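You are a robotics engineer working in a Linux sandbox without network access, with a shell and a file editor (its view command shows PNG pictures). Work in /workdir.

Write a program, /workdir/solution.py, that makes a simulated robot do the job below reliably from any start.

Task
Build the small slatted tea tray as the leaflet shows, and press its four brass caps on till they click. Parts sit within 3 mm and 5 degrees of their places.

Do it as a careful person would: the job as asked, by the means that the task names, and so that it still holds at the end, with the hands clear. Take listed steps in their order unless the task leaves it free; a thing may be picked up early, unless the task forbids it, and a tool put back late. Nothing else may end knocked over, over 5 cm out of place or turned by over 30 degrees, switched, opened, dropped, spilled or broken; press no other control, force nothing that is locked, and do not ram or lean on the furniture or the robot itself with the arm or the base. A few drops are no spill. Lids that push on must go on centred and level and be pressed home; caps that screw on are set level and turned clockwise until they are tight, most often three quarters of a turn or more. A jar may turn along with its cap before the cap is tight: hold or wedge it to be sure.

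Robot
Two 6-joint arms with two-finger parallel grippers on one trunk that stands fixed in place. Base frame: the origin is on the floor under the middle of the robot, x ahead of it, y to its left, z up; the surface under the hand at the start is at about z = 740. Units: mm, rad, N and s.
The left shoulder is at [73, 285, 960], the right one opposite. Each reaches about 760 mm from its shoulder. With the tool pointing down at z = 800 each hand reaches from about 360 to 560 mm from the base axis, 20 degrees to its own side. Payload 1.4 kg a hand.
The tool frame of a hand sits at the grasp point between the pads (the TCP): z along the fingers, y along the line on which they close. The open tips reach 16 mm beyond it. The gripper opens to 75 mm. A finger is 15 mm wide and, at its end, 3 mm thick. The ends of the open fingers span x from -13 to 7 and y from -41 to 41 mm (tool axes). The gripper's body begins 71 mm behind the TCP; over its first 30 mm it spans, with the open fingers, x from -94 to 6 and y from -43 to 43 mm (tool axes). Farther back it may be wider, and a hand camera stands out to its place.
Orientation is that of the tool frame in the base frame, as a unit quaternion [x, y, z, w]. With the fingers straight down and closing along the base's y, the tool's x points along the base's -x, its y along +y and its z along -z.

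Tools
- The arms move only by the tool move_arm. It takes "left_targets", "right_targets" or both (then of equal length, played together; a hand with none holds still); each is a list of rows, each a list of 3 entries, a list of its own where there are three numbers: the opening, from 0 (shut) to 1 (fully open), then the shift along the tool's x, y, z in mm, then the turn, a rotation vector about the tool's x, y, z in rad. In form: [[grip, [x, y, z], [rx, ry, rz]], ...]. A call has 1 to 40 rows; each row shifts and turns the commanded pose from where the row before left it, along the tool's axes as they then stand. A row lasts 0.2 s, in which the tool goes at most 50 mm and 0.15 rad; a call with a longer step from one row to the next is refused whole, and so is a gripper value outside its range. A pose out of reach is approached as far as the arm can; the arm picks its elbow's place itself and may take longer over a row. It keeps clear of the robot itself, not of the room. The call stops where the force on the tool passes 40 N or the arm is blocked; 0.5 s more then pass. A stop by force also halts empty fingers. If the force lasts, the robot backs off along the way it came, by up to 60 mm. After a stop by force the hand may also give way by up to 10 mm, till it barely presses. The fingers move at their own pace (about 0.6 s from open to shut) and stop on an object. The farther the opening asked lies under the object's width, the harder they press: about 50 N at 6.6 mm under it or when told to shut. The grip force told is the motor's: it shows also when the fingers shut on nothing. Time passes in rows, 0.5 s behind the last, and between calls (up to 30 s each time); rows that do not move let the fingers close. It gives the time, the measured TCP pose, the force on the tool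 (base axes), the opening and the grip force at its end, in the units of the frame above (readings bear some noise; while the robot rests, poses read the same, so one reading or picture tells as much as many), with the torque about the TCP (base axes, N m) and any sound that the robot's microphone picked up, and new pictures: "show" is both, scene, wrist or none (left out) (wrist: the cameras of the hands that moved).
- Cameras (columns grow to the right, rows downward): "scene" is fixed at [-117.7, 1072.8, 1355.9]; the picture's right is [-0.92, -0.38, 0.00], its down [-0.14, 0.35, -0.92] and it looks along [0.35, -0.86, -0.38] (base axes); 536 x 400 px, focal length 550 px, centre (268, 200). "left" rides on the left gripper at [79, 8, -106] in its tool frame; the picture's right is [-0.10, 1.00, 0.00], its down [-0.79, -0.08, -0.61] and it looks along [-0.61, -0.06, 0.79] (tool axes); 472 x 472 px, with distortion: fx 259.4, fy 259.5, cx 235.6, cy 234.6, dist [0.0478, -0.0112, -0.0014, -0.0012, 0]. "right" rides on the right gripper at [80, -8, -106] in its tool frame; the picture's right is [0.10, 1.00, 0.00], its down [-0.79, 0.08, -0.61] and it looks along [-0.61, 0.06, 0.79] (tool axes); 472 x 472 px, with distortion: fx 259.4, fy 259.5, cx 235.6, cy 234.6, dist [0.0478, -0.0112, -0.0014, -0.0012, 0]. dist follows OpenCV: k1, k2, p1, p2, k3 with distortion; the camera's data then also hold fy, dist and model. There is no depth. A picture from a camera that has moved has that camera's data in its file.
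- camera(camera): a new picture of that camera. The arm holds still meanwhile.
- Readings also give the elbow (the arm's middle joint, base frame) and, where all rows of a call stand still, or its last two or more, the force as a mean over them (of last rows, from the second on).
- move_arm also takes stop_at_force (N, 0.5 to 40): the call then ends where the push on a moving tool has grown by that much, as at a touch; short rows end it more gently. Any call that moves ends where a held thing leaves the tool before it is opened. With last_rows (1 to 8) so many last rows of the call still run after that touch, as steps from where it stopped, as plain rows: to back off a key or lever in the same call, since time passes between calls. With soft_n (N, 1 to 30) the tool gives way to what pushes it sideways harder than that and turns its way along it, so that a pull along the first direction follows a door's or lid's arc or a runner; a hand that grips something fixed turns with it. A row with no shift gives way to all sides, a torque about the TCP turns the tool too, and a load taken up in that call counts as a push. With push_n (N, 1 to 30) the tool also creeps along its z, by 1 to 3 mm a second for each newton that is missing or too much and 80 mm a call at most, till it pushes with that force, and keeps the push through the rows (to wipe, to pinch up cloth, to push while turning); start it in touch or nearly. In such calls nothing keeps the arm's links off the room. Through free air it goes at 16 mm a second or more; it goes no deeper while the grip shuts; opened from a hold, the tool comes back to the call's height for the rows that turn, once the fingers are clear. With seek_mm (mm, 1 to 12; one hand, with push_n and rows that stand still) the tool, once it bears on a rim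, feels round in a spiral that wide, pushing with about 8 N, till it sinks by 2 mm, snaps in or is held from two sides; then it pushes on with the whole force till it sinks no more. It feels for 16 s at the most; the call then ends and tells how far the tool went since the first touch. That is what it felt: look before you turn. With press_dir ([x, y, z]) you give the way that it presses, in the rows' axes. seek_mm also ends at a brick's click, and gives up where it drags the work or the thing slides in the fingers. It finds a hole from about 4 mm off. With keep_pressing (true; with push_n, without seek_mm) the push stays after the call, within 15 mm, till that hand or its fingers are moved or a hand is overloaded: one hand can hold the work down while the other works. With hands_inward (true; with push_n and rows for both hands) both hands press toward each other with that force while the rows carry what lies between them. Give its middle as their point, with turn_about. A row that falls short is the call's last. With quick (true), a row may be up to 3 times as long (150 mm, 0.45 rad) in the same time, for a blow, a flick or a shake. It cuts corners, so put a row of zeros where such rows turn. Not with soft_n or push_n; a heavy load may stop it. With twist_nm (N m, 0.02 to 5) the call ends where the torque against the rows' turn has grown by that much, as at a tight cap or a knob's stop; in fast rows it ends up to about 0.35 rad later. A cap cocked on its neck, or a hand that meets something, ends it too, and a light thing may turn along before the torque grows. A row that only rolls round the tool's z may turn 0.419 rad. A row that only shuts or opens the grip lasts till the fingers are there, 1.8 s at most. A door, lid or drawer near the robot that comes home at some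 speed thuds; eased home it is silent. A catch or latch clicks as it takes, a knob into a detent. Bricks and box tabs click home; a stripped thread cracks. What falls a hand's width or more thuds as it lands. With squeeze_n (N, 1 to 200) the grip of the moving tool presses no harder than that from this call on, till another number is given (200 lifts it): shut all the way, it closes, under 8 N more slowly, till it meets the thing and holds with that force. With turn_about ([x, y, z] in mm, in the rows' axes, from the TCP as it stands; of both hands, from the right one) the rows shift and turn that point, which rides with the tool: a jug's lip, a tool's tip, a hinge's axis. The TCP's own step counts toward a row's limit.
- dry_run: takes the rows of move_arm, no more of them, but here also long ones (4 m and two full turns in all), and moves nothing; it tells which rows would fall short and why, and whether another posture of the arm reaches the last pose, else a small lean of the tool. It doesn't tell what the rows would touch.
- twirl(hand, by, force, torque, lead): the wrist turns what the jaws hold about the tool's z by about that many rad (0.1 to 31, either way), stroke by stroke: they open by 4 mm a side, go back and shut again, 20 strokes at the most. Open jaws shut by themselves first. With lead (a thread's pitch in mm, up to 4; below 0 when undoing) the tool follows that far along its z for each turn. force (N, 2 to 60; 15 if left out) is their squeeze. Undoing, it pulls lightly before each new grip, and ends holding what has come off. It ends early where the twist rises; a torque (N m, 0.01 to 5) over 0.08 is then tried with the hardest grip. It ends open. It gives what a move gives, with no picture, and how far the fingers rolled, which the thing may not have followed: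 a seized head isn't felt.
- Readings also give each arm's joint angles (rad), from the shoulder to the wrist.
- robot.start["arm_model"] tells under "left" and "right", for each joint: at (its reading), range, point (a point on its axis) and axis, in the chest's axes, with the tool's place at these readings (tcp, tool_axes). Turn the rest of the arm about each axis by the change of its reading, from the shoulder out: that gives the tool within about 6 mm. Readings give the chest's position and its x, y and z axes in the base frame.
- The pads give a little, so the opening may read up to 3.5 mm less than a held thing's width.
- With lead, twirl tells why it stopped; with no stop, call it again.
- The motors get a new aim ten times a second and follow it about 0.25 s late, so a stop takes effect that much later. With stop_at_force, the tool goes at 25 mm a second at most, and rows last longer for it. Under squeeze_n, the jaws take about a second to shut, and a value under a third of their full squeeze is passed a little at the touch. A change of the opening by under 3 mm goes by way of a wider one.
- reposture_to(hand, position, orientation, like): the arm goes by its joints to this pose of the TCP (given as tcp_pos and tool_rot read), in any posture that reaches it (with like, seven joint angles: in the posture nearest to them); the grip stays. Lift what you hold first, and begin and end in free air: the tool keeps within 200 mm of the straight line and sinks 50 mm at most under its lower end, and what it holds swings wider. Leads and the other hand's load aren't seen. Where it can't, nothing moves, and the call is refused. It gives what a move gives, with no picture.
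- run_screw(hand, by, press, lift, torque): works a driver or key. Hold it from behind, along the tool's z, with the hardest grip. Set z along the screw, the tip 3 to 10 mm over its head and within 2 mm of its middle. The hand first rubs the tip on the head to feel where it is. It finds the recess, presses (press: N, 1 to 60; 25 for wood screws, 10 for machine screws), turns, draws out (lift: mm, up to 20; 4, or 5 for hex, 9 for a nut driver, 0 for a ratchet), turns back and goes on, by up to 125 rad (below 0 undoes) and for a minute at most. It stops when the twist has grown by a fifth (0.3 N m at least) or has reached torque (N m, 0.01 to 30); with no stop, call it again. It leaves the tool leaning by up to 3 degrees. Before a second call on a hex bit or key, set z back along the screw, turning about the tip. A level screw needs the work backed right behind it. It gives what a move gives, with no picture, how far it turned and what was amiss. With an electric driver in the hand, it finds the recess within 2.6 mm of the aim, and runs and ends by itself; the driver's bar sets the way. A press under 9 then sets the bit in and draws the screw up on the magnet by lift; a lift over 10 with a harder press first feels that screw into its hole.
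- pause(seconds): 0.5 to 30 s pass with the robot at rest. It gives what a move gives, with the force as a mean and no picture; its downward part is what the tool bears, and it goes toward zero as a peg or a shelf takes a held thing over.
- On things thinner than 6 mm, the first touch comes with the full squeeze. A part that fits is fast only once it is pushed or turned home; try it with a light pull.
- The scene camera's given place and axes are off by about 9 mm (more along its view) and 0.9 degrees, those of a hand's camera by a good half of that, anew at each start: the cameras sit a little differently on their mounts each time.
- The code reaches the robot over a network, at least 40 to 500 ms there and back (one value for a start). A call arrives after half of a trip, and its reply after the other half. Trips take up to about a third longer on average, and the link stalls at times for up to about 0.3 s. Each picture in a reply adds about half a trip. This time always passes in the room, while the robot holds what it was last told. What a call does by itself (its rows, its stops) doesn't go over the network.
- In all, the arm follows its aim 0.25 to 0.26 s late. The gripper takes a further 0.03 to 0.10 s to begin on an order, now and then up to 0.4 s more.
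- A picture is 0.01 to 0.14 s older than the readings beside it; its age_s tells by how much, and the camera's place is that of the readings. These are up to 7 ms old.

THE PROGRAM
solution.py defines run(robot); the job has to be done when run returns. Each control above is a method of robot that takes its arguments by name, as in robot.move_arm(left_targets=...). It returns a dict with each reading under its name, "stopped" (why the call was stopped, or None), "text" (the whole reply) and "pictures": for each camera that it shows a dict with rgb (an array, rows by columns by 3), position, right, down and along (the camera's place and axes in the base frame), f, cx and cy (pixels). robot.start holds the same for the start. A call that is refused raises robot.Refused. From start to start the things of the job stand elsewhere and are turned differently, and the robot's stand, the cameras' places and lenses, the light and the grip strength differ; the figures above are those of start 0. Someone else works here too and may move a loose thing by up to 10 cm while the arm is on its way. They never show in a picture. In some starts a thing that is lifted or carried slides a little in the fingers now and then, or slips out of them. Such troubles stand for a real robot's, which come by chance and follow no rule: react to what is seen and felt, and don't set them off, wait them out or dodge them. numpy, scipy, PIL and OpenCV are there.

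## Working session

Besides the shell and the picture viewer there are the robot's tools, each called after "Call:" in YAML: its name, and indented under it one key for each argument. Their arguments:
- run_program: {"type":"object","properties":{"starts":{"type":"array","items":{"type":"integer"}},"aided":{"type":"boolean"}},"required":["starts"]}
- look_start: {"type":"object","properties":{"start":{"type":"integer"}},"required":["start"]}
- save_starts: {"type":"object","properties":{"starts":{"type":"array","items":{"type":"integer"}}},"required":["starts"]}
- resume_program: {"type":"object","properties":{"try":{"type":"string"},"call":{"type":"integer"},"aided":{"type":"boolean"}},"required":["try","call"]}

Start 0 reads:
time_s: 0.0
left_tcp_pos: [274.1, -13.2, 973.6]
left_tool_rot: [0.003, 1.0, -0.007, 0.006]
left_contact_force: [0.7, -0.5, 0.5]
left_moment: [0.02, 0.0, 0.03]
left_gripper_width: 74.8
left_grip_force: 0.0
left_joint angles: [0.883, 0.518, 0.0, 1.192, 1.414, 1.571, 0.878]
left_elbow: [155.2, 184.3, 1190.4]
right_tcp_pos: [280.5, -277.5, 970.9]
right_tool_rot: [-0.001, 1.0, 0.006, 0.005]
right_contact_force: [-0.4, -1.0, -0.1]
right_moment: [0.01, 0.0, -0.02]
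right_gripper_width: 75.1
right_grip_force: 0.1
right_joint angles: [0.079, -0.035, 0.0, 1.894, 1.271, 1.559, 0.075]
right_elbow: [71.1, -298.7, 1225.4]
chest position: [0.0, 0.0, 959.9]
chest axes: [[1.0, 0.0, 0.0], [0.0, 1.0, 0.0], [0.0, 0.0, 1.0]]
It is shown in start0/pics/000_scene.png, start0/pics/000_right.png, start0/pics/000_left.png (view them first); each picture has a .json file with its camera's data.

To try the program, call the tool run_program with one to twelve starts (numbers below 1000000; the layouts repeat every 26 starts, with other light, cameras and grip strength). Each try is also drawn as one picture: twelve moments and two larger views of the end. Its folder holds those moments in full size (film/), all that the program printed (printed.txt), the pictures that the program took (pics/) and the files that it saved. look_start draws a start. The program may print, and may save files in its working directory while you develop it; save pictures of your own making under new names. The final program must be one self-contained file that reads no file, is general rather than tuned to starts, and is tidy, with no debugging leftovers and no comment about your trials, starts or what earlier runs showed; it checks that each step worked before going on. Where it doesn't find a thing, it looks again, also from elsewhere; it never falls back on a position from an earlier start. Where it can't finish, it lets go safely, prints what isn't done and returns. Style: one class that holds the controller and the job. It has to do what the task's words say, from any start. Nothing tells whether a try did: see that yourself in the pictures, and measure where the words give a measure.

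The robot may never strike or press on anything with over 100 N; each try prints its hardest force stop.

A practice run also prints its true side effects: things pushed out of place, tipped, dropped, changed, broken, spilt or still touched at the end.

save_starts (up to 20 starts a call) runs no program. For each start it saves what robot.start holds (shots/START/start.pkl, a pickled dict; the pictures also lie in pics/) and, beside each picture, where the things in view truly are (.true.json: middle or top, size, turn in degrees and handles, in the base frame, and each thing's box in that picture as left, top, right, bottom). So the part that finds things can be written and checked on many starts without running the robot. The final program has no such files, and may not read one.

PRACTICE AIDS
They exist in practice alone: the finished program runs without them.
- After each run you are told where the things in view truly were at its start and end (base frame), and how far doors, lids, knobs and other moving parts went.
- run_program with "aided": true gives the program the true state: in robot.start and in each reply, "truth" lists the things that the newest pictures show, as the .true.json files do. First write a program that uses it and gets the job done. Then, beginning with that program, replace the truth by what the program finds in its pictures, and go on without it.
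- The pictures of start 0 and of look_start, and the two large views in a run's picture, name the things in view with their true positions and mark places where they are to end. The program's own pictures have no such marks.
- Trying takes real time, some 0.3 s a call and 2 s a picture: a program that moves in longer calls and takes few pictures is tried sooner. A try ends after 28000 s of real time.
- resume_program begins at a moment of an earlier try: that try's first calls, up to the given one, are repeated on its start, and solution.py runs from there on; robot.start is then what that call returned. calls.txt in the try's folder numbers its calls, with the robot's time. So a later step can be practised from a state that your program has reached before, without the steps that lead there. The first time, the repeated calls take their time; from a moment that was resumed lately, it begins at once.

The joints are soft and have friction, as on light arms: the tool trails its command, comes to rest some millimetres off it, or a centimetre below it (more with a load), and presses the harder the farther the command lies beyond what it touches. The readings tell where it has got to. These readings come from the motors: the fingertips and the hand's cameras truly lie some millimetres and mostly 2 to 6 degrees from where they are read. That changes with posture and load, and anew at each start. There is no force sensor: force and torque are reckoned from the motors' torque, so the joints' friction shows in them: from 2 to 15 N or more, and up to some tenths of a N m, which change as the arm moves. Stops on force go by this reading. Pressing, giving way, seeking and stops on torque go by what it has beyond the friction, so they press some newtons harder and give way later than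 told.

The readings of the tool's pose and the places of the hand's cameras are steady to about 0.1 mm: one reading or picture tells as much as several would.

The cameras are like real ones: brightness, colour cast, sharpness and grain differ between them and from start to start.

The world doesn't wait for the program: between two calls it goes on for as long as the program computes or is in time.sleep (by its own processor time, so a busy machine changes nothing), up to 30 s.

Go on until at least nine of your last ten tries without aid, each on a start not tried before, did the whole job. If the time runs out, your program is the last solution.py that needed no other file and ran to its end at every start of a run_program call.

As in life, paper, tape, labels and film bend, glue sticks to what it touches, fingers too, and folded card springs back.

```bash
cd /workdir; ls -laR . | head -60; nproc; free -g; python3 -c "import cv2, scipy, numpy; print(cv2.__version__, scipy.__version__, numpy.__version__)"
```

```text
.:
total 16
drwxr-xr-x  4 agent agent 4096 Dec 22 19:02 .
drwxr-xr-x 22 root  root  4096 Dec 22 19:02 ..
drwxr-xr-x  2 agent agent 4096 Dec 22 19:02 pics
drwxr-xr-x  3 agent agent 4096 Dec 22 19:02 start0

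./pics:
total 8
drwxr-xr-x 2 agent agent 4096 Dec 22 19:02 .
drwxr-xr-x 4 agent agent 4096 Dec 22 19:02 ..

./start0:
total 12
drwxr-xr-x 3 agent agent 4096 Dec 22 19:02 .
drwxr-xr-x 4 agent agent 4096 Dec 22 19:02 ..
drwxr-xr-x 2 agent agent 4096 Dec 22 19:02 pics

./start0/pics:
total 880
drwxr-xr-x 2 agent agent   4096 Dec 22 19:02 .
drwxr-xr-x 3 agent agent   4096 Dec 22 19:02 ..
-rw-r--r-- 1 agent agent    277 Jan  1  1970 000_left.json
-rw-r--r-- 1 agent agent 290386 Jan  1  1970 000_left.png
-rw-r--r-- 1 agent agent    276 Jan  1  1970 000_right.json
-rw-r--r-- 1 agent agent 289278 Jan  1  1970 000_right.png
-rw-r--r-- 1 agent agent    199 Jan  1  1970 000_scene.json
-rw-r--r-- 1 agent agent 296357 Jan  1  1970 000_scene.png
2
               total        used        free      shared  buff/cache   available
Mem:               3           0           3           0           0           3
Swap:              0           0           0
4.12.0 1.16.1 2.3.5
```

View /workdir/start0/pics/000_scene.png

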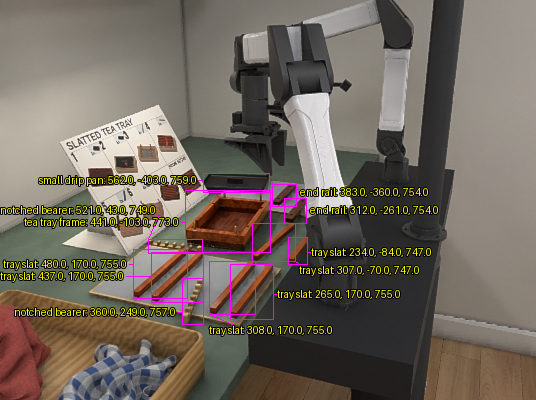

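View /workdir/start0/pics/000_right.png

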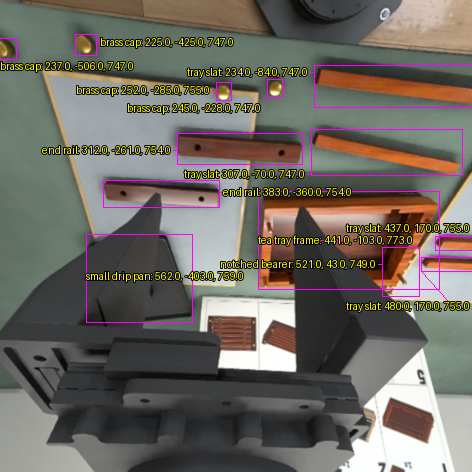

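View /workdir/start0/pics/000_left.png

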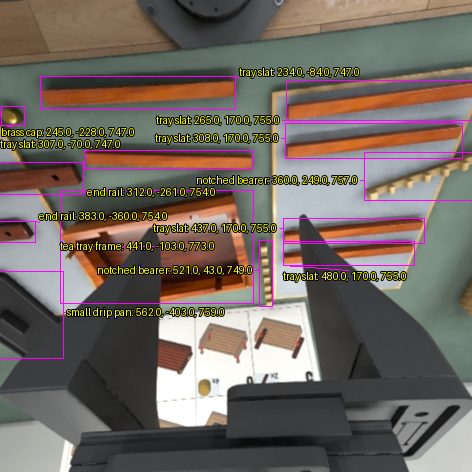

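Call:
save_starts:
  starts: [0,1,2,3,4,5,6,7,8,9,10,11,12]

```text
shots/0: start.pkl, pics/000_scene.true.json, pics/000_right.true.json, pics/000_left.true.json
shots/1: start.pkl, pics/000_scene.true.json, pics/000_right.true.json, pics/000_left.true.json
shots/2: start.pkl, pics/000_scene.true.json, pics/000_right.true.json, pics/000_left.true.json
shots/3: start.pkl, pics/000_scene.true.json, pics/000_right.true.json, pics/000_left.true.json
shots/4: start.pkl, pics/000_scene.true.json, pics/000_right.true.json, pics/000_left.true.json
shots/5: start.pkl, pics/000_scene.true.json, pics/000_right.true.json, pics/000_left.true.json
shots/6: start.pkl, pics/000_scene.true.json, pics/000_right.true.json, pics/000_left.true.json
shots/7: start.pkl, pics/000_scene.true.json, pics/000_right.true.json, pics/000_left.true.json
shots/8: start.pkl, pics/000_scene.true.json, pics/000_right.true.json, pics/000_left.true.json
shots/9: start.pkl, pics/000_scene.true.json, pics/000_right.true.json, pics/000_left.true.json
shots/10: start.pkl, pics/000_scene.true.json, pics/000_right.true.json, pics/000_left.true.json
shots/11: start.pkl, pics/000_scene.true.json, pics/000_right.true.json, pics/000_left.true.json
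shots/12: start.pkl, pics/000_scene.true.json, pics/000_right.true.json, pics/000_left.true.json
```

```bash
cd /workdir; cat start0/pics/*.json; ls -R shots | head -40
```

```text
{"position": [193.8, -2.8, 1077.7], "right": [0.1014, 0.9948, -0.0121], "down": [0.7796, -0.0719, 0.6221], "along": [0.6181, -0.0725, -0.7828], "f": 259.4, "cx": 235.6, "cy": 234.6, "fy": 259.5, "dist": [0.0478, -0.0112, -0.0014, -0.0012, 0], "model": "radial", "age_s": 0.032}{"position": [200.1, -285.8, 1076.5], "right": [-0.1011, 0.9948, 0.0116], "down": [0.7799, 0.0719, 0.6218], "along": [0.6177, 0.0719, -0.7831], "f": 259.4, "cx": 235.6, "cy": 234.6, "fy": 259.5, "dist": [0.0478, -0.0112, -0.0014, -0.0012, 0], "model": "radial", "age_s": 0.02}{"position": [-117.7, 1072.8, 1355.9], "right": [-0.9248, -0.3804, 0.0], "down": [-0.1447, 0.3518, -0.9248], "along": [0.3518, -0.8553, -0.3804], "f": 549.5, "cx": 268.0, "cy": 200.0, "age_s": 0.023}shots:
0
1
10
11
12
2
3
4
5
6
7
8
9

shots/0:
pics
start.pkl

shots/0/pics:
000_left.json
000_left.png
000_left.true.json
000_right.json
000_right.png
000_right.true.json
000_scene.json
000_scene.png
000_scene.true.json

shots/1:
pics
start.pkl

shots/1/pics:
000_left.json
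000_left.png
000_left.true.json
000_right.json
000_right.png
```

```bash
cd /workdir; cat shots/0/pics/000_scene.true.json; echo; cat shots/0/pics/000_right.true.json; echo; python3 -c "
import pickle
s=pickle.load(open('shots/0/start.pkl','rb'))
for k,v in s.items():
    if k=='pictures':
        for c,p in v.items(): print(c,{a:(b if a!='rgb' else b.shape) for a,b in p.items()})
    else: print(k,repr(v))
"
```

```text
{"time_s": 0.0, "things": [{"name": "tea tray frame", "centre": [441.0, -103.0, 773.0], "size": [228.0, 152.0, 66.0], "yaw": -84.0, "tilt": 0, "foot_top_z": [740.0, 806.0], "box": [185, 190, 270, 252]}, {"name": "small drip pan", "centre": [562.0, -403.0, 759.0], "size": [197.0, 125.0, 23.0], "yaw": 12.0, "tilt": 0, "foot_top_z": [748.0, 771.0], "box": [203, 173, 269, 192]}, {"name": "tray slat", "centre": [265.0, 170.0, 755.0], "size": [198.0, 14.0, 14.0], "yaw": -90.0, "tilt": 0, "foot_top_z": [748.0, 762.0], "box": [230, 264, 273, 319]}, {"name": "tray slat", "centre": [308.0, 170.0, 755.0], "size": [198.0, 14.0, 14.0], "yaw": -90.0, "tilt": 0, "foot_top_z": [748.0, 762.0], "box": [209, 261, 255, 314]}, {"name": "tray slat", "centre": [307.0, -70.0, 747.0], "size": [198.0, 14.0, 14.0], "yaw": 83.0, "tilt": 0, "foot_top_z": [740.0, 754.0], "box": [252, 223, 295, 261]}, {"name": "tray slat", "centre": [234.0, -84.0, 747.0], "size": [198.0, 14.0, 14.0], "yaw": 88.0, "tilt": 0, "foot_top_z": [740.0, 754.0], "box": [288, 237, 307, 264]}, {"name": "tray slat", "centre": [437.0, 170.0, 755.0], "size": [198.0, 14.0, 14.0], "yaw": -90.0, "tilt": 0, "foot_top_z": [748.0, 762.0], "box": [151, 252, 203, 302]}, {"name": "tray slat", "centre": [480.0, 170.0, 755.0], "size": [198.0, 14.0, 14.0], "yaw": -90.0, "tilt": 0, "foot_top_z": [748.0, 762.0], "box": [133, 249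, 187, 298]}, {"name": "notched bearer", "centre": [521.0, 43.0, 749.0], "size": [139.0, 10.0, 18.0], "yaw": -177.0, "tilt": 0, "foot_top_z": [740.0, 758.0], "box": [148, 239, 202, 253]}, {"name": "end rail", "centre": [383.0, -360.0, 754.0], "size": [152.0, 24.0, 12.0], "yaw": -90.0, "tilt": 0, "foot_top_z": [748.0, 760.0], "box": [272, 184, 296, 206]}, {"name": "notched bearer", "centre": [360.0, 249.0, 757.0], "size": [139.0, 10.0, 18.0], "yaw": 105.0, "tilt": 0, "foot_top_z": [748.0, 766.0], "box": [182, 278, 203, 324]}, {"name": "end rail", "centre": [312.0, -261.0, 754.0], "size": [152.0, 24.0, 12.0], "yaw": -89.0, "tilt": 0, "foot_top_z": [748.0, 760.0], "box": [284, 198, 306, 223]}, {"name": "brass cap", "centre": [237.0, -506.0, 747.0], "size": [16.0, 16.0, 14.0], "yaw": 118.0, "tilt": 0, "foot_top_z": [740.0, 754.0]}, {"name": "brass cap", "centre": [245.0, -228.0, 747.0], "size": [16.0, 16.0, 14.0], "yaw": 47.0, "tilt": 0, "foot_top_z": [740.0, 754.0]}, {"name": "brass cap", "centre": [252.0, -285.0, 755.0], "size": [16.0, 16.0, 14.0], "yaw": -160.0, "tilt": 0, "foot_top_z": [748.0, 762.0]}, {"name": "brass cap", "centre": [225.0, -425.0, 747.0], "size": [16.0, 16.0, 14.0], "yaw": -180.0, "tilt": 0, "foot_top_z": [740.0, 754.0]}]}
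{"time_s": 0.0, "things": [{"name": "tea tray frame", "centre": [441.0, -103.0, 773.0], "size": [228.0, 152.0, 66.0], "yaw": -84.0, "tilt": 0, "foot_top_z": [740.0, 806.0], "box": [258, 191, 439, 289]}, {"name": "small drip pan", "centre": [562.0, -403.0, 759.0], "size": [197.0, 125.0, 23.0], "yaw": 12.0, "tilt": 0, "foot_top_z": [748.0, 771.0], "box": [86, 234, 192, 322]}, {"name": "tray slat", "centre": [265.0, 170.0, 755.0], "size": [198.0, 14.0, 14.0], "yaw": -90.0, "tilt": 0, "foot_top_z": [748.0, 762.0]}, {"name": "tray slat", "centre": [308.0, 170.0, 755.0], "size": [198.0, 14.0, 14.0], "yaw": -90.0, "tilt": 0, "foot_top_z": [748.0, 762.0]}, {"name": "tray slat", "centre": [307.0, -70.0, 747.0], "size": [198.0, 14.0, 14.0], "yaw": 83.0, "tilt": 0, "foot_top_z": [740.0, 754.0], "box": [311, 129, 462, 175]}, {"name": "tray slat", "centre": [234.0, -84.0, 747.0], "size": [198.0, 14.0, 14.0], "yaw": 88.0, "tilt": 0, "foot_top_z": [740.0, 754.0], "box": [314, 65, 476, 107]}, {"name": "tray slat", "centre": [437.0, 170.0, 755.0], "size": [198.0, 14.0, 14.0], "yaw": -90.0, "tilt": 0, "foot_top_z": [748.0, 762.0], "box": [435, 236, 474, 250]}, {"name": "tray slat", "centre": [480.0, 170.0, 755.0], "size": [198.0, 14.0, 14.0], "yaw": -90.0, "tilt": 0, "foot_top_z": [748.0, 762.0], "box": [421, 257, 474, 271]}, {"name": "notched bearer", "centre": [521.0, 43.0, 749.0], "size": [139.0, 10.0, 18.0], "yaw": -177.0, "tilt": 0, "foot_top_z": [740.0, 758.0], "box": [382, 247, 419, 296]}, {"name": "end rail", "centre": [383.0, -360.0, 754.0], "size": [152.0, 24.0, 12.0], "yaw": -90.0, "tilt": 0, "foot_top_z": [748.0, 760.0], "box": [103, 180, 219, 207]}, {"name": "notched bearer", "centre": [360.0, 249.0, 757.0], "size": [139.0, 10.0, 18.0], "yaw": 105.0, "tilt": 0, "foot_top_z":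 [748.0, 766.0]}, {"name": "end rail", "centre": [312.0, -261.0, 754.0], "size": [152.0, 24.0, 12.0], "yaw": -89.0, "tilt": 0, "foot_top_z": [748.0, 760.0], "box": [177, 133, 302, 164]}, {"name": "brass cap", "centre": [237.0, -506.0, 747.0], "size": [16.0, 16.0, 14.0], "yaw": 118.0, "tilt": 0, "foot_top_z": [740.0, 754.0], "box": [-8, 38, 16, 59]}, {"name": "brass cap", "centre": [245.0, -228.0, 747.0], "size": [16.0, 16.0, 14.0], "yaw": 47.0, "tilt": 0, "foot_top_z": [740.0, 754.0], "box": [267, 79, 282, 96]}, {"name": "brass cap", "centre": [252.0, -285.0, 755.0], "size": [16.0, 16.0, 14.0], "yaw": -160.0, "tilt": 0, "foot_top_z": [748.0, 762.0], "box": [216, 82, 231, 100]}, {"name": "brass cap", "centre": [225.0, -425.0, 747.0], "size": [16.0, 16.0, 14.0], "yaw": -180.0, "tilt": 0, "foot_top_z": [740.0, 754.0], "box": [75, 34, 96, 55]}]}
stopped None
text 'time_s: 0.0\nleft_tcp_pos: [274.1, -13.2, 973.6]\nleft_tool_rot: [0.003, 1.0, -0.007, 0.006]\nleft_contact_force: [0.7, -0.5, 0.5]\nleft_moment: [0.02, 0.0, 0.03]\nleft_gripper_width: 74.8\nleft_grip_force: 0.0\nleft_joint angles: [0.883, 0.518, 0.0, 1.192, 1.414, 1.571, 0.878]\nleft_elbow: [155.2, 184.3, 1190.4]\nright_tcp_pos: [280.5, -277.5, 970.9]\nright_tool_rot: [-0.001, 1.0, 0.006, 0.005]\nright_contact_force: [-0.4, -1.0, -0.1]\nright_moment: [0.01, 0.0, -0.02]\nright_gripper_width: 75.1\nright_grip_force: 0.1\nright_joint angles: [0.079, -0.035, 0.0, 1.894, 1.271, 1.559, 0.075]\nright_elbow: [71.1, -298.7, 1225.4]\nchest position: [0.0, 0.0, 959.9]\nchest axes: [[1.0, 0.0, 0.0], [0.0, 1.0, 0.0], [0.0, 0.0, 1.0]]'
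time_s 0.0
left_tcp_pos [274.1, -13.2, 973.6]
left_tool_rot [0.003, 1.0, -0.007, 0.006]
left_contact_force [0.7, -0.5, 0.5]
left_moment [0.02, 0.0, 0.03]
left_gripper_width 74.8
left_grip_force 0.0
left_joint angles [0.883, 0.518, 0.0, 1.192, 1.414, 1.571, 0.878]
left_elbow [155.2, 184.3, 1190.4]
right_tcp_pos [280.5, -277.5, 970.9]
right_tool_rot [-0.001, 1.0, 0.006, 0.005]
right_contact_force [-0.4, -1.0, -0.1]
right_moment [0.01, 0.0, -0.02]
right_gripper_width 75.1
right_grip_force 0.1
right_joint angles [0.079, -0.035, 0.0, 1.894, 1.271, 1.559, 0.075]
right_elbow [71.1, -298.7, 1225.4]
chest position [0.0, 0.0, 959.9]
chest axes [[1.0, 0.0, 0.0], [0.0, 1.0, 0.0], [0.0, 0.0, 1.0]]
scene {'position': array([-117.7, 1072.8, 1355.9]), 'right': array([-0.9248, -0.3804,  0.    ]), 'down': array([-0.1447,  0.3518, -0.9248]), 'along': array([ 0.3518, -0.8553, -0.3804]), 'f': 549.5, 'cx': 268.0, 'cy': 200.0, 'age_s': 0.023, 'rgb': (400, 536, 3)}
right {'position': array([ 200.1, -285.8, 1076.5]), 'right': array([-0.1011,  0.9948,  0.0116]), 'down': array([0.7799, 0.0719, 0.6218]), 'along': array([ 0.6177,  0.0719, -0.7831]), 'f': 259.4, 'cx': 235.6, 'cy': 234.6, 'fy': 259.5, 'dist': array([ 0.0478, -0.0112, -0.0014, -0.0012,  0.    ]), 'model': 'radial', 'age_s': 0.02, 'rgb': (472, 472, 3)}
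left {'position': array([ 193.8,   -2.8, 1077.7]), 'right': array([ 0.1014,  0.9948, -0.0121]), 'down': array([ 0.7796, -0.0719,  0.6221]), 'along': array([ 0.6181, -0.0725, -0.7828]), 'f': 259.4, 'cx': 235.6, 'cy': 234.6, 'fy': 259.5, 'dist': array([ 0.0478, -0.0112, -0.0014, -0.0012,  0.    ]), 'model': 'radial', 'age_s': 0.032, 'rgb': (472, 472, 3)}
arm_model {'left': {'at': [0.88244, 0.51836, 0.0, 1.19276, 1.41284, 1.57132, 0.87773], 'range': [[-2.58309, 3.01942], [-1.53589, 2.05949], [0.0, 0.0], [0.03491, 3.05433], [-1.53589, 1.53589], [0.03491, 3.10669], [-2.05949, 2.05949]], 'point': [[60.0, 300.0, -40.9], [72.7, 284.5, 0.0], [72.7, 284.5, 0.0], [155.8, 183.5, 229.3], [315.2, -10.3, 254.4], [341.2, -41.8, 181.2], [316.5, -11.8, 145.2]], 'axis': [[0.0, 0.0, -1.0], [0.7723, 0.6353, 0.0], [0.0, 0.0, 0.0], [0.7723, 0.6353, 0.0], [0.7723, 0.6353, 0.0], [0.6352, -0.7721, 0.0175], [-0.0115, 0.0132, 0.9998]], 'slides': [False, False, False, False, False, False, False], 'tcp': [274.0, -13.3, 13.7], 'tool_axes': [[-0.9999, 0.0045, -0.0116], [0.0047, 0.9999, -0.0132], [0.0115, -0.0132, -0.9998]]}, 'right': {'at': [0.07837, -0.03508, 0.0, 1.89403, 1.27095, 1.5591, 0.07592], 'range': [[-2.58309, 3.01942], [-1.53589, 2.05949], [0.0, 0.0], [0.03491, 3.05433], [-1.53589, 1.53589], [0.03491, 3.10669], [-2.05949, 2.05949]], 'point': [[60.0, -300.0, -40.9], [79.9, -298.4, 0.0], [79.9, -298.4, 0.0], [70.7, -299.1, 263.8], [321.9, -279.4, 251.7], [362.1, -276.3, 178.2], [323.1, -278.9, 142.4]], 'axis': [[0.0, 0.0, 1.0], [-0.0783, 0.9969, 0.0], [0.0, 0.0, 0.0], [-0.0783, 0.9969, 0.0], [-0.0783, 0.9969, 0.0], [-0.9969, -0.0783, -0.0116], [0.0106, 0.0126, -0.9999]], 'slides': [False, False, False, False, False, False, False], 'tcp': [280.5, -277.4, 11.0], 'tool_axes': [[-0.9999, -0.0025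, -0.0107], [-0.0026, 0.9999, 0.0125], [0.0106, 0.0126, -0.9999]]}}
```

```bash
cd /workdir; mkdir -p v; python3 -c "
import cv2,numpy as np
im=cv2.imread('shots/0/pics/000_scene.png')
cv2.imwrite('v/a.png',cv2.resize(im[90:340,50:330],None,fx=4,fy=4,interpolation=cv2.INTER_CUBIC))
a=cv2.imread('shots/0/pics/000_right.png');b=cv2.imread('shots/0/pics/000_left.png')
cv2.imwrite('v/b.png',cv2.resize(np.hstack([a,b]),None,fx=2,fy=2,interpolation=cv2.INTER_CUBIC))
"
```

```text
(no output)
```

View /workdir/v/a.png

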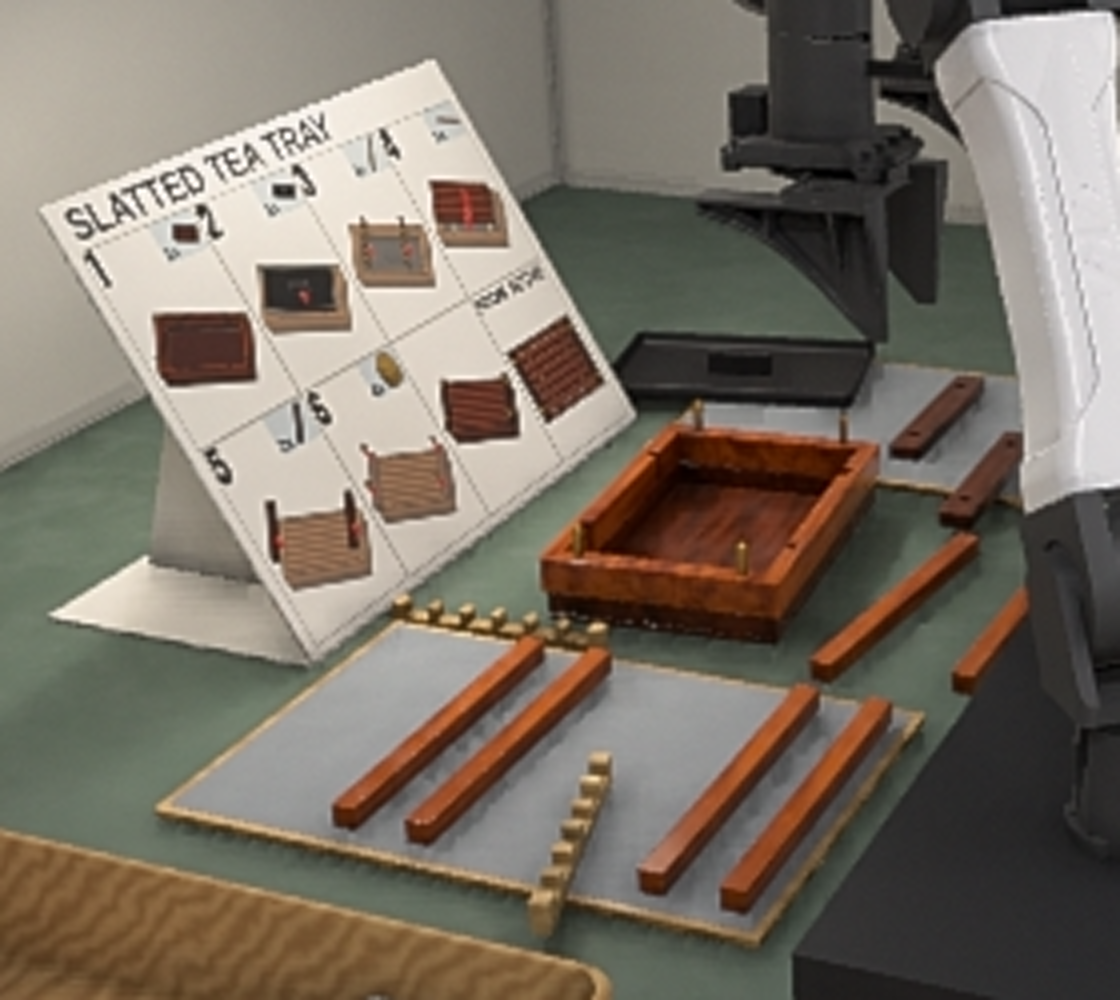

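View /workdir/v/b.png

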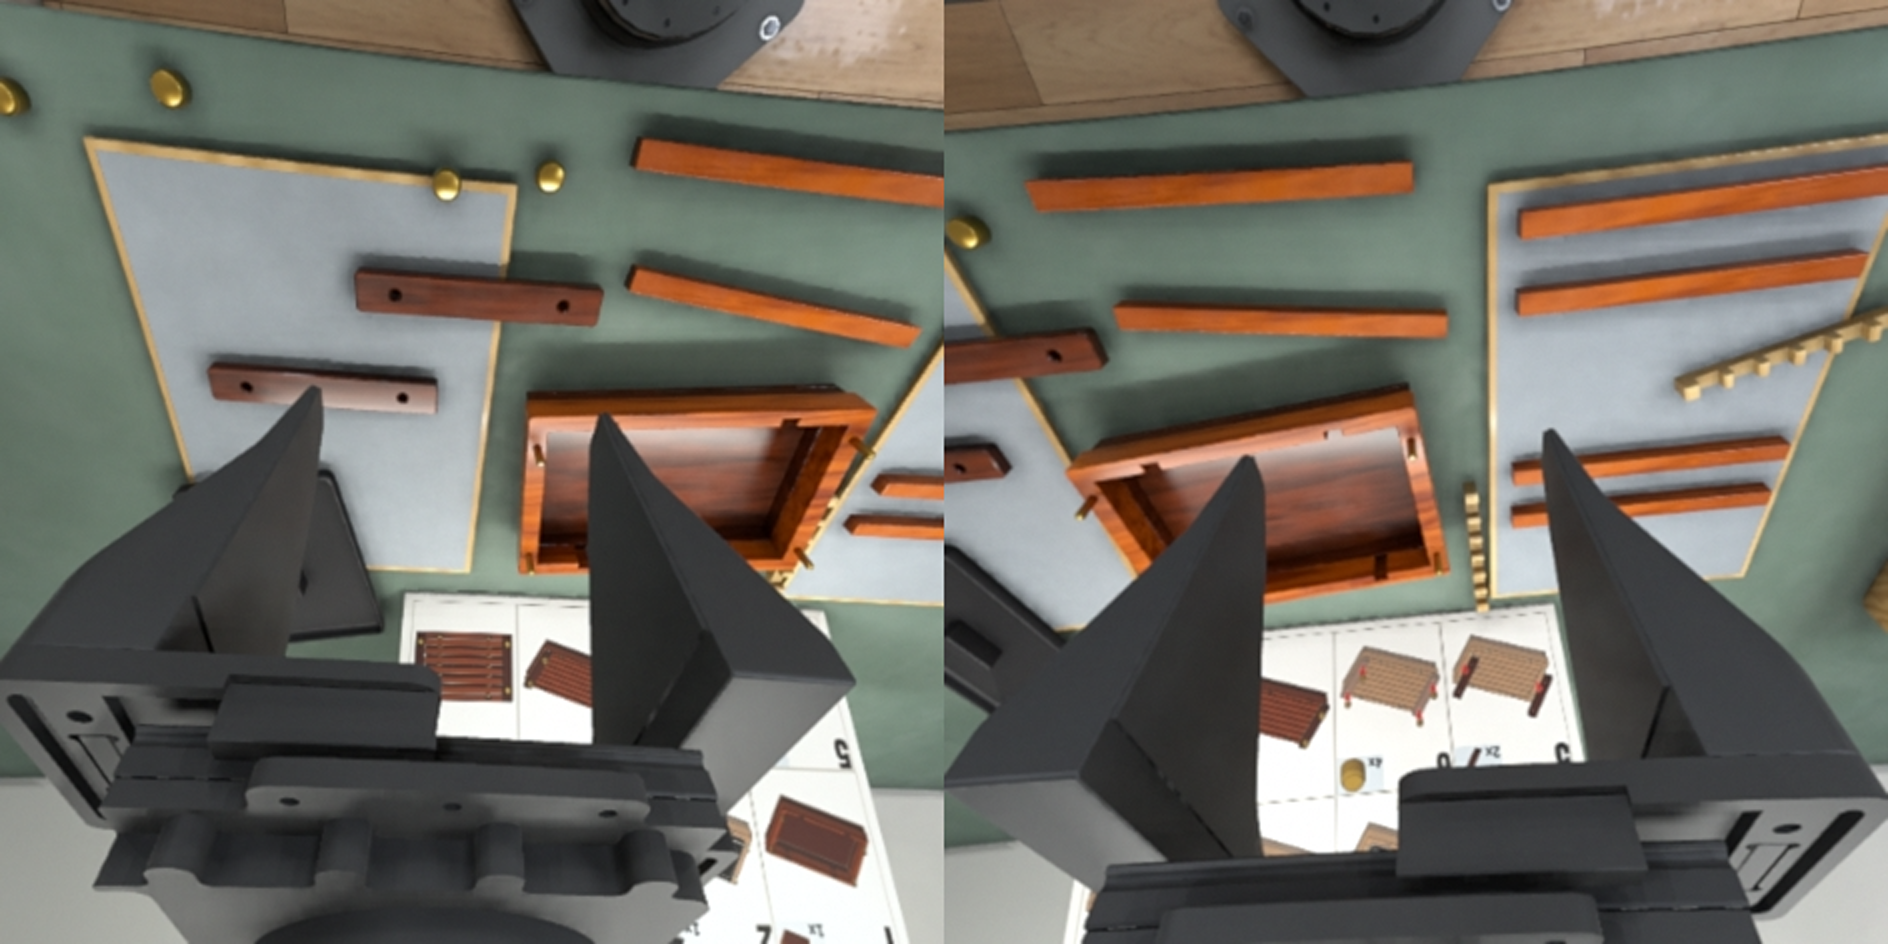

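Call:
save_starts:
  starts: [13,14,15,16,17,18,19]

```text
shots/13: start.pkl, pics/000_scene.true.json, pics/000_right.true.json, pics/000_left.true.json
shots/14: start.pkl, pics/000_scene.true.json, pics/000_right.true.json, pics/000_left.true.json
shots/15: start.pkl, pics/000_scene.true.json, pics/000_right.true.json, pics/000_left.true.json
shots/16: start.pkl, pics/000_scene.true.json, pics/000_right.true.json, pics/000_left.true.json
shots/17: start.pkl, pics/000_scene.true.json, pics/000_right.true.json, pics/000_left.true.json
shots/18: start.pkl, pics/000_scene.true.json, pics/000_right.true.json, pics/000_left.true.json
shots/19: start.pkl, pics/000_scene.true.json, pics/000_right.true.json, pics/000_left.true.json
```

```bash
cd /workdir; python3 -c "
import cv2,numpy as np
ims=[cv2.imread(f'shots/{i}/pics/000_scene.png') for i in range(1,13)]
print([i.shape for i in ims])
cv2.imwrite('v/a.png',np.vstack([np.hstack(ims[r*3:r*3+3]) for r in range(4)]))
"
python3 - <<'E'
import json
for i in range(20):
    t=json.load(open(f'/workdir/shots/{i}/pics/000_scene.true.json'))['things']
    print(i, len(t))
    for th in sorted(t,key=lambda a:a['name']):
        print('   ',th['name'],th['centre'],th['size'],th['yaw'],th['tilt'],th['foot_top_z']) if i<6 else None
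E
```

```text
[(400, 536, 3), (400, 536, 3), (400, 536, 3), (400, 536, 3), (400, 536, 3), (400, 536, 3), (400, 536, 3), (400, 536, 3), (400, 536, 3), (400, 536, 3), (400, 536, 3), (400, 536, 3)]
0 16
    brass cap [237.0, -506.0, 747.0] [16.0, 16.0, 14.0] 118.0 0 [740.0, 754.0]
    brass cap [245.0, -228.0, 747.0] [16.0, 16.0, 14.0] 47.0 0 [740.0, 754.0]
    brass cap [252.0, -285.0, 755.0] [16.0, 16.0, 14.0] -160.0 0 [748.0, 762.0]
    brass cap [225.0, -425.0, 747.0] [16.0, 16.0, 14.0] -180.0 0 [740.0, 754.0]
    end rail [383.0, -360.0, 754.0] [152.0, 24.0, 12.0] -90.0 0 [748.0, 760.0]
    end rail [312.0, -261.0, 754.0] [152.0, 24.0, 12.0] -89.0 0 [748.0, 760.0]
    notched bearer [521.0, 43.0, 749.0] [139.0, 10.0, 18.0] -177.0 0 [740.0, 758.0]
    notched bearer [360.0, 249.0, 757.0] [139.0, 10.0, 18.0] 105.0 0 [748.0, 766.0]
    small drip pan [562.0, -403.0, 759.0] [197.0, 125.0, 23.0] 12.0 0 [748.0, 771.0]
    tea tray frame [441.0, -103.0, 773.0] [228.0, 152.0, 66.0] -84.0 0 [740.0, 806.0]
    tray slat [265.0, 170.0, 755.0] [198.0, 14.0, 14.0] -90.0 0 [748.0, 762.0]
    tray slat [308.0, 170.0, 755.0] [198.0, 14.0, 14.0] -90.0 0 [748.0, 762.0]
    tray slat [307.0, -70.0, 747.0] [198.0, 14.0, 14.0] 83.0 0 [740.0, 754.0]
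    tray slat [234.0, -84.0, 747.0] [198.0, 14.0, 14.0] 88.0 0 [740.0, 754.0]
    tray slat [437.0, 170.0, 755.0] [198.0, 14.0, 14.0] -90.0 0 [748.0, 762.0]
    tray slat [480.0, 170.0, 755.0] [198.0, 14.0, 14.0] -90.0 0 [748.0, 762.0]
1 16
    brass cap [394.0, 114.0, 747.0] [16.0, 16.0, 14.0] -77.0 0 [740.0, 754.0]
    brass cap [332.0, -88.0, 747.0] [16.0, 16.0, 14.0] -126.0 0 [740.0, 754.0]
    brass cap [413.0, -108.0, 747.0] [16.0, 16.0, 14.0] -90.0 0 [740.0, 754.0]
    brass cap [331.0, -294.0, 747.0] [16.0, 16.0, 14.0] 34.0 0 [740.0, 754.0]
    end rail [438.0, -226.0, 754.0] [152.0, 24.0, 12.0] -30.0 0 [748.0, 760.0]
    end rail [396.0, -417.0, 751.0] [152.0, 24.0, 12.0] 118.0 4 [740.0, 762.0]
    notched bearer [623.0, 270.0, 757.0] [139.0, 10.0, 18.0] -90.0 0 [748.0, 766.0]
    notched bearer [796.0, 323.0, 749.0] [139.0, 10.0, 18.0] -37.0 0 [740.0, 758.0]
    small drip pan [616.0, -299.0, 759.0] [197.0, 125.0, 23.0] -93.0 0 [748.0, 771.0]
    tea tray frame [581.0, 5.0, 773.0] [228.0, 152.0, 66.0] -104.0 0 [740.0, 806.0]
    tray slat [365.0, 270.0, 755.0] [198.0, 14.0, 14.0] -90.0 0 [748.0, 762.0]
    tray slat [408.0, 270.0, 755.0] [198.0, 14.0, 14.0] -90.0 0 [748.0, 762.0]
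    tray slat [322.0, 149.0, 747.0] [198.0, 14.0, 14.0] 91.0 0 [740.0, 754.0]
    tray slat [456.0, 345.0, 755.0] [198.0, 14.0, 14.0] 98.0 0 [748.0, 762.0]
    tray slat [537.0, 270.0, 755.0] [198.0, 14.0, 14.0] -90.0 0 [748.0, 762.0]
    tray slat [580.0, 270.0, 755.0] [198.0, 14.0, 14.0] -90.0 0 [748.0, 762.0]
2 16
    brass cap [374.0, -356.0, 755.0] [16.0, 16.0, 14.0] 31.0 0 [748.0, 761.0]
    brass cap [258.0, -284.0, 755.0] [16.0, 16.0, 14.0] 92.0 0 [748.0, 761.0]
    brass cap [257.0, -24.0, 747.0] [16.0, 16.0, 14.0] 116.0 0 [740.0, 754.0]
    brass cap [276.0, -76.0, 747.0] [16.0, 16.0, 14.0] -14.0 0 [740.0, 754.0]
    end rail [408.0, -168.0, 754.0] [152.0, 24.0, 12.0] 161.0 0 [748.0, 760.0]
    end rail [308.0, -302.0, 754.0] [152.0, 24.0, 12.0] -92.0 0 [748.0, 760.0]
    notched bearer [523.0, 270.0, 757.0] [139.0, 10.0, 18.0] -90.0 0 [748.0, 766.0]
    notched bearer [626.0, 304.0, 754.0] [139.0, 10.0, 18.0] 29.0 4 [740.0, 768.0]
    small drip pan [539.0, -333.0, 759.0] [197.0, 125.0, 23.0] -149.0 0 [748.0, 771.0]
    tea tray frame [455.0, 8.0, 773.0] [228.0, 152.0, 66.0] -82.0 0 [740.0, 806.0]
    tray slat [265.0, 270.0, 755.0] [198.0, 14.0, 14.0] -90.0 0 [748.0, 762.0]
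    tray slat [308.0, 270.0, 755.0] [198.0, 14.0, 14.0] -90.0 0 [748.0, 762.0]
    tray slat [351.0, 270.0, 755.0] [198.0, 14.0, 14.0] -90.0 0 [748.0, 762.0]
    tray slat [394.0, 270.0, 755.0] [198.0, 14.0, 14.0] -90.0 0 [748.0, 762.0]
    tray slat [437.0, 270.0, 755.0] [198.0, 14.0, 14.0] -90.0 0 [748.0, 762.0]
    tray slat [480.0, 270.0, 755.0] [198.0, 14.0, 14.0] -90.0 0 [748.0, 762.0]
3 16
    brass cap [333.0, -286.0, 755.0] [16.0, 16.0, 14.0] 71.0 0 [748.0, 761.0]
    brass cap [320.0, -76.0, 747.0] [16.0, 16.0, 14.0] 135.0 0 [740.0, 754.0]
    brass cap [332.0, -509.0, 755.0] [16.0, 16.0, 14.0] -75.0 0 [748.0, 762.0]
    brass cap [438.0, -576.0, 747.0] [16.0, 16.0, 14.0] -57.0 0 [740.0, 754.0]
    end rail [438.0, -397.0, 754.0] [152.0, 24.0, 12.0] -91.0 0 [748.0, 760.0]
    end rail [386.0, -374.0, 754.0] [152.0, 24.0, 12.0] -94.0 0 [748.0, 760.0]
    notched bearer [573.0, 120.0, 757.0] [139.0, 10.0, 18.0] -90.0 0 [748.0, 766.0]
    notched bearer [719.0, 136.0, 749.0] [139.0, 10.0, 18.0] 33.0 0 [740.0, 758.0]
    small drip pan [545.0, -399.0, 759.0] [197.0, 125.0, 23.0] -91.0 0 [748.0, 771.0]
    tea tray frame [492.0, -131.0, 773.0] [228.0, 152.0, 66.0] -94.0 0 [740.0, 806.0]
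    tray slat [315.0, 120.0, 755.0] [198.0, 14.0, 14.0] -90.0 0 [748.0, 762.0]
    tray slat [358.0, 120.0, 755.0] [198.0, 14.0, 14.0] -90.0 0 [748.0, 762.0]
    tray slat [401.0, 120.0, 755.0] [198.0, 14.0, 14.0] -90.0 0 [748.0, 762.0]
    tray slat [444.0, 120.0, 755.0] [198.0, 14.0, 14.0] -90.0 0 [748.0, 762.0]
    tray slat [269.0, 174.0, 747.0] [198.0, 14.0, 14.0] -90.0 0 [740.0, 754.0]
    tray slat [530.0, 120.0, 755.0] [198.0, 14.0, 14.0] -90.0 0 [748.0, 762.0]
4 16
    brass cap [320.0, -90.0, 747.0] [16.0, 16.0, 14.0] -78.0 0 [740.0, 754.0]
    brass cap [530.0, -496.0, 747.0] [16.0, 16.0, 14.0] -104.0 0 [740.0, 754.0]
    brass cap [361.0, -136.0, 747.0] [16.0, 16.0, 14.0] 176.0 0 [740.0, 754.0]
    brass cap [385.0, -56.0, 747.0] [16.0, 16.0, 14.0] 27.0 0 [740.0, 754.0]
    end rail [481.0, -270.0, 754.0] [152.0, 24.0, 12.0] 92.0 0 [748.0, 760.0]
    end rail [386.0, -240.0, 754.0] [152.0, 24.0, 12.0] 101.0 0 [748.0, 760.0]
    notched bearer [623.0, 220.0, 757.0] [139.0, 10.0, 18.0] -90.0 0 [748.0, 766.0]
    notched bearer [659.0, 297.0, 757.0] [139.0, 10.0, 18.0] 79.0 0 [748.0, 766.0]
    small drip pan [667.0, -369.0, 759.0] [197.0, 125.0, 23.0] -161.0 0 [748.0, 771.0]
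    tea tray frame [557.0, -50.0, 773.0] [228.0, 152.0, 66.0] -14.0 0 [740.0, 806.0]
    tray slat [323.0, 248.0, 747.0] [198.0, 14.0, 14.0] -94.0 90 [740.0, 754.0]
    tray slat [408.0, 220.0, 755.0] [198.0, 14.0, 14.0] -90.0 0 [748.0, 762.0]
    tray slat [451.0, 220.0, 755.0] [198.0, 14.0, 14.0] -90.0 0 [748.0, 762.0]
    tray slat [494.0, 220.0, 755.0] [198.0, 14.0, 14.0] -90.0 0 [748.0, 762.0]
    tray slat [537.0, 220.0, 755.0] [198.0, 14.0, 14.0] -90.0 0 [748.0, 762.0]
    tray slat [580.0, 220.0, 755.0] [198.0, 14.0, 14.0] -90.0 0 [748.0, 762.0]
5 16
    brass cap [358.0, -212.0, 755.0] [16.0, 16.0, 14.0] 55.0 0 [748.0, 762.0]
    brass cap [437.0, -110.0, 747.0] [16.0, 16.0, 14.0] 77.0 0 [740.0, 754.0]
    brass cap [449.0, -170.0, 747.0] [16.0, 16.0, 14.0] 115.0 0 [740.0, 754.0]
    brass cap [211.0, -143.0, 747.0] [16.0, 16.0, 14.0] -108.0 0 [740.0, 754.0]
    end rail [239.0, -509.0, 746.0] [152.0, 24.0, 12.0] 160.0 0 [740.0, 752.0]
    end rail [227.0, -370.0, 754.0] [152.0, 24.0, 12.0] 179.0 0 [748.0, 760.0]
    notched bearer [479.0, 228.0, 757.0] [139.0, 10.0, 18.0] 92.0 0 [748.0, 766.0]
    notched bearer [525.0, 292.0, 757.0] [139.0, 10.0, 18.0] -73.0 0 [748.0, 766.0]
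    slat board [365.0, 220.0, 744.0] [230.0, 340.0, 8.0] -90.0 0 [740.0, 748.0]
    small drip pan [484.0, -387.0, 759.0] [197.0, 125.0, 23.0] 61.0 0 [748.0, 771.0]
    tea tray frame [392.0, 1.0, 773.0] [228.0, 152.0, 66.0] 176.0 0 [740.0, 806.0]
    tray slat [215.0, 220.0, 755.0] [198.0, 14.0, 14.0] -90.0 0 [748.0, 762.0]
    tray slat [258.0, 220.0, 755.0] [198.0, 14.0, 14.0] -90.0 0 [748.0, 762.0]
    tray slat [331.0, 250.0, 755.0] [198.0, 14.0, 14.0] 87.0 0 [748.0, 762.0]
    tray slat [387.0, 220.0, 755.0] [198.0, 14.0, 14.0] -90.0 0 [748.0, 762.0]
    tray slat [438.0, 292.0, 755.0] [198.0, 14.0, 14.0] -87.0 0 [748.0, 762.0]
6 16
7 16
8 16
9 16
10 16
11 16
12 16
13 16
14 16
15 16
16 16
17 16
18 16
19 16
```

View /workdir/v/a.png

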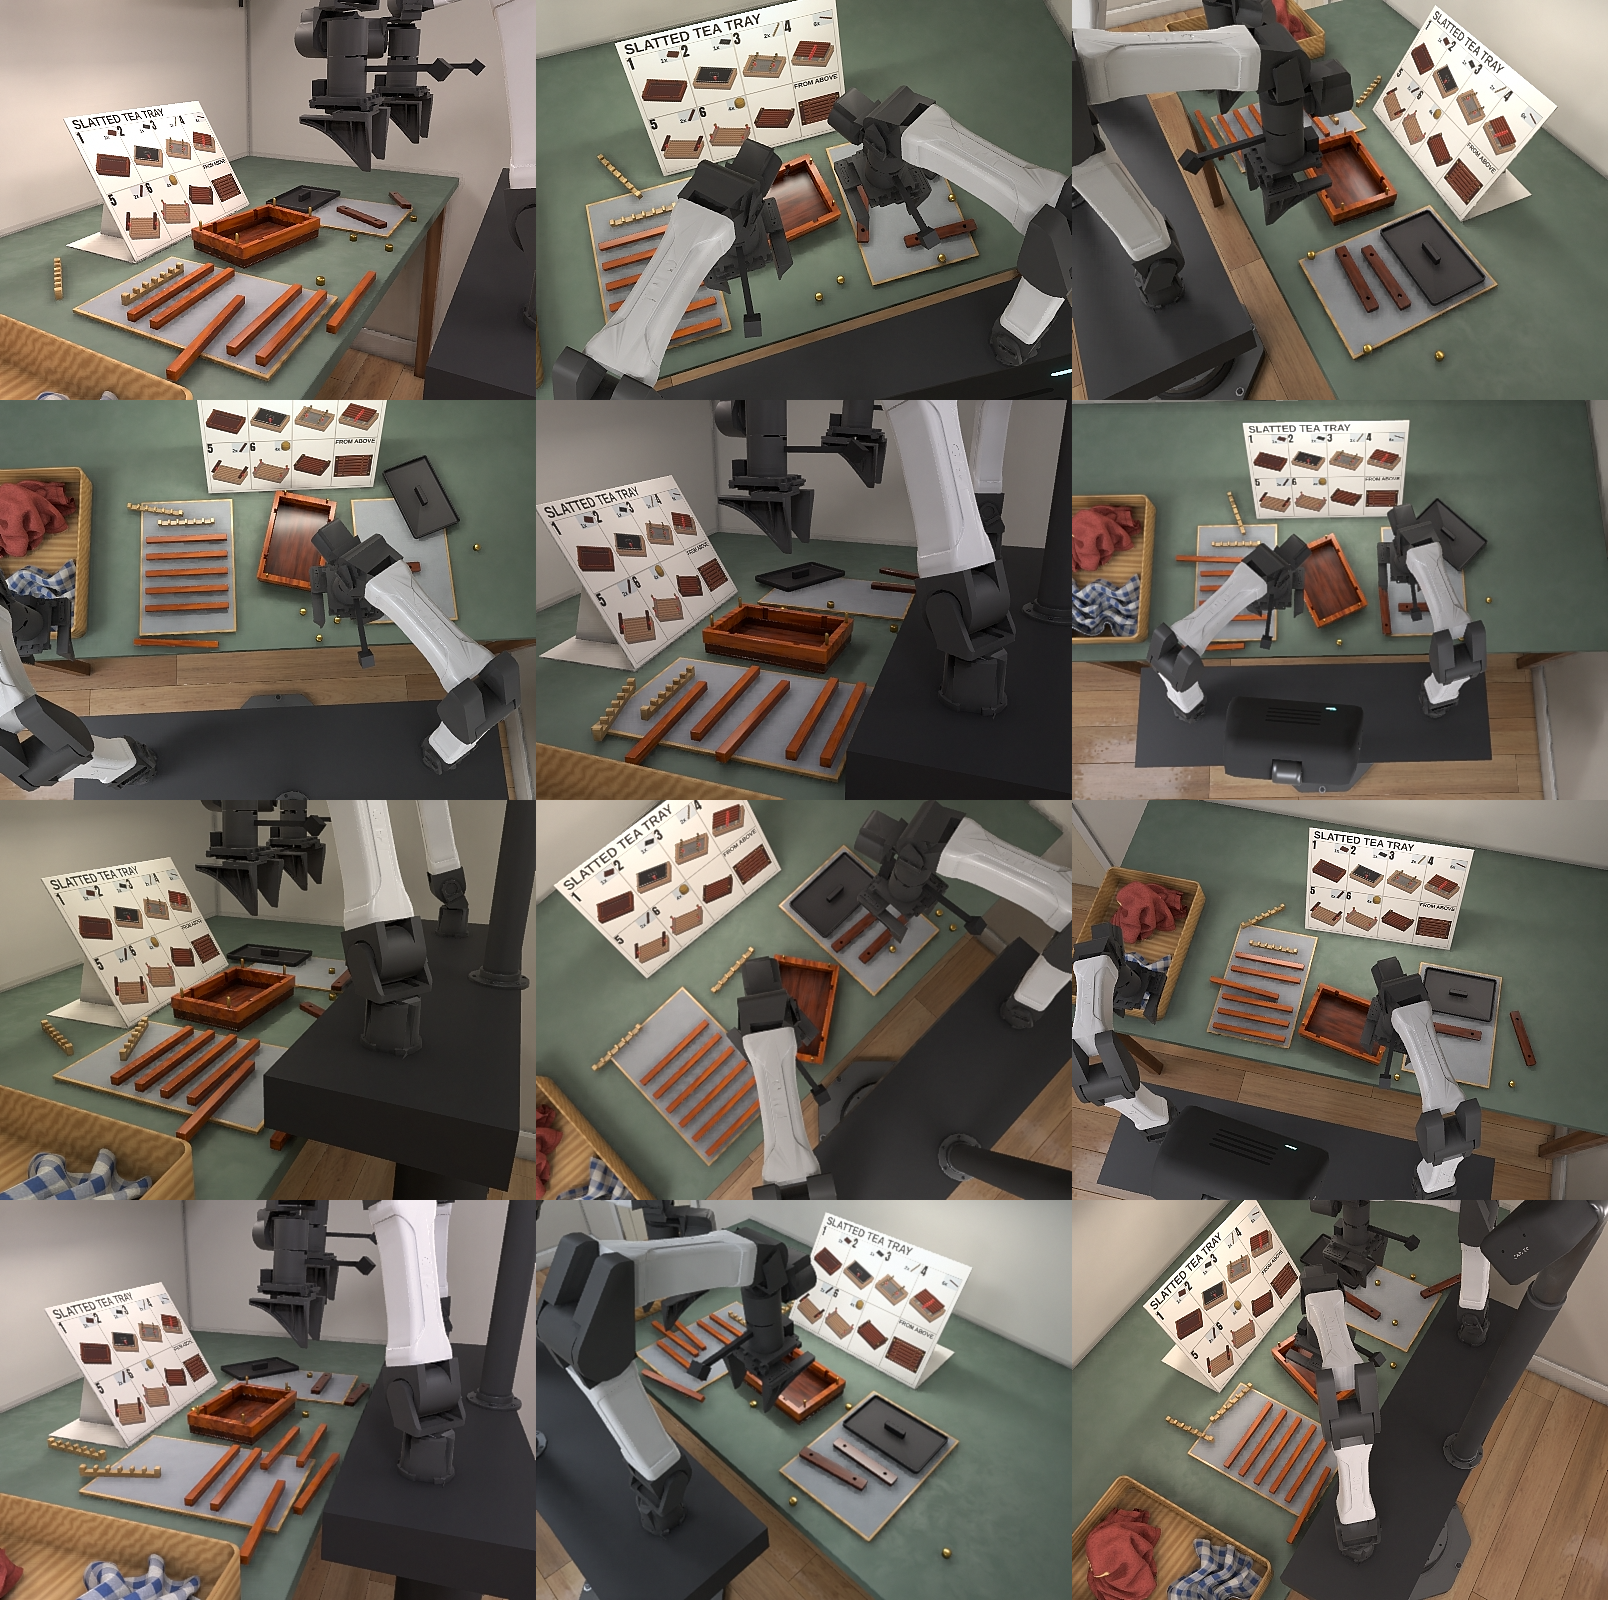

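Call:
look_start:
  start: 1

```text
time_s: 0.0
left_tcp_pos: [312.9, 118.5, 972.5]
left_tool_rot: [0.002, 1.0, -0.005, 0.004]
left_contact_force: [-0.6, -0.2, 0.0]
left_moment: [0.0, -0.04, 0.02]
left_gripper_width: 75.2
left_grip_force: 0.0
left_joint angles: [0.546, 0.279, 0.0, 1.534, 1.314, 1.567, 0.545]
left_elbow: [137.8, 250.9, 1212.9]
right_tcp_pos: [300.6, -142.3, 972.1]
right_tool_rot: [-0.004, 1.0, 0.009, 0.002]
right_contact_force: [0.2, -0.3, 0.0]
right_moment: [0.01, 0.04, 0.0]
right_gripper_width: 75.0
right_grip_force: 0.1
right_joint angles: [0.499, 0.192, 0.0, 1.644, 1.292, 1.557, 0.492]
right_elbow: [122.2, -268.9, 1219.5]
chest position: [-0.1, -0.1, 959.8]
chest axes: [[1.0, 0.0, 0.0], [0.0, 1.0, 0.0], [0.0, 0.0, 1.0]]
pictures: runs/003_start1/pics/000_scene.png, runs/003_start1/pics/000_right.png, runs/003_start1/pics/000_left.png
```

Call:
save_starts:
  starts: [20,21,22,23,24,25]

```text
shots/20: start.pkl, pics/000_scene.true.json, pics/000_right.true.json, pics/000_left.true.json
shots/21: start.pkl, pics/000_scene.true.json, pics/000_right.true.json, pics/000_left.true.json
shots/22: start.pkl, pics/000_scene.true.json, pics/000_right.true.json, pics/000_left.true.json
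shots/23: start.pkl, pics/000_scene.true.json, pics/000_right.true.json, pics/000_left.true.json
shots/24: start.pkl, pics/000_scene.true.json, pics/000_right.true.json, pics/000_left.true.json
shots/25: start.pkl, pics/000_scene.true.json, pics/000_right.true.json, pics/000_left.true.json
```

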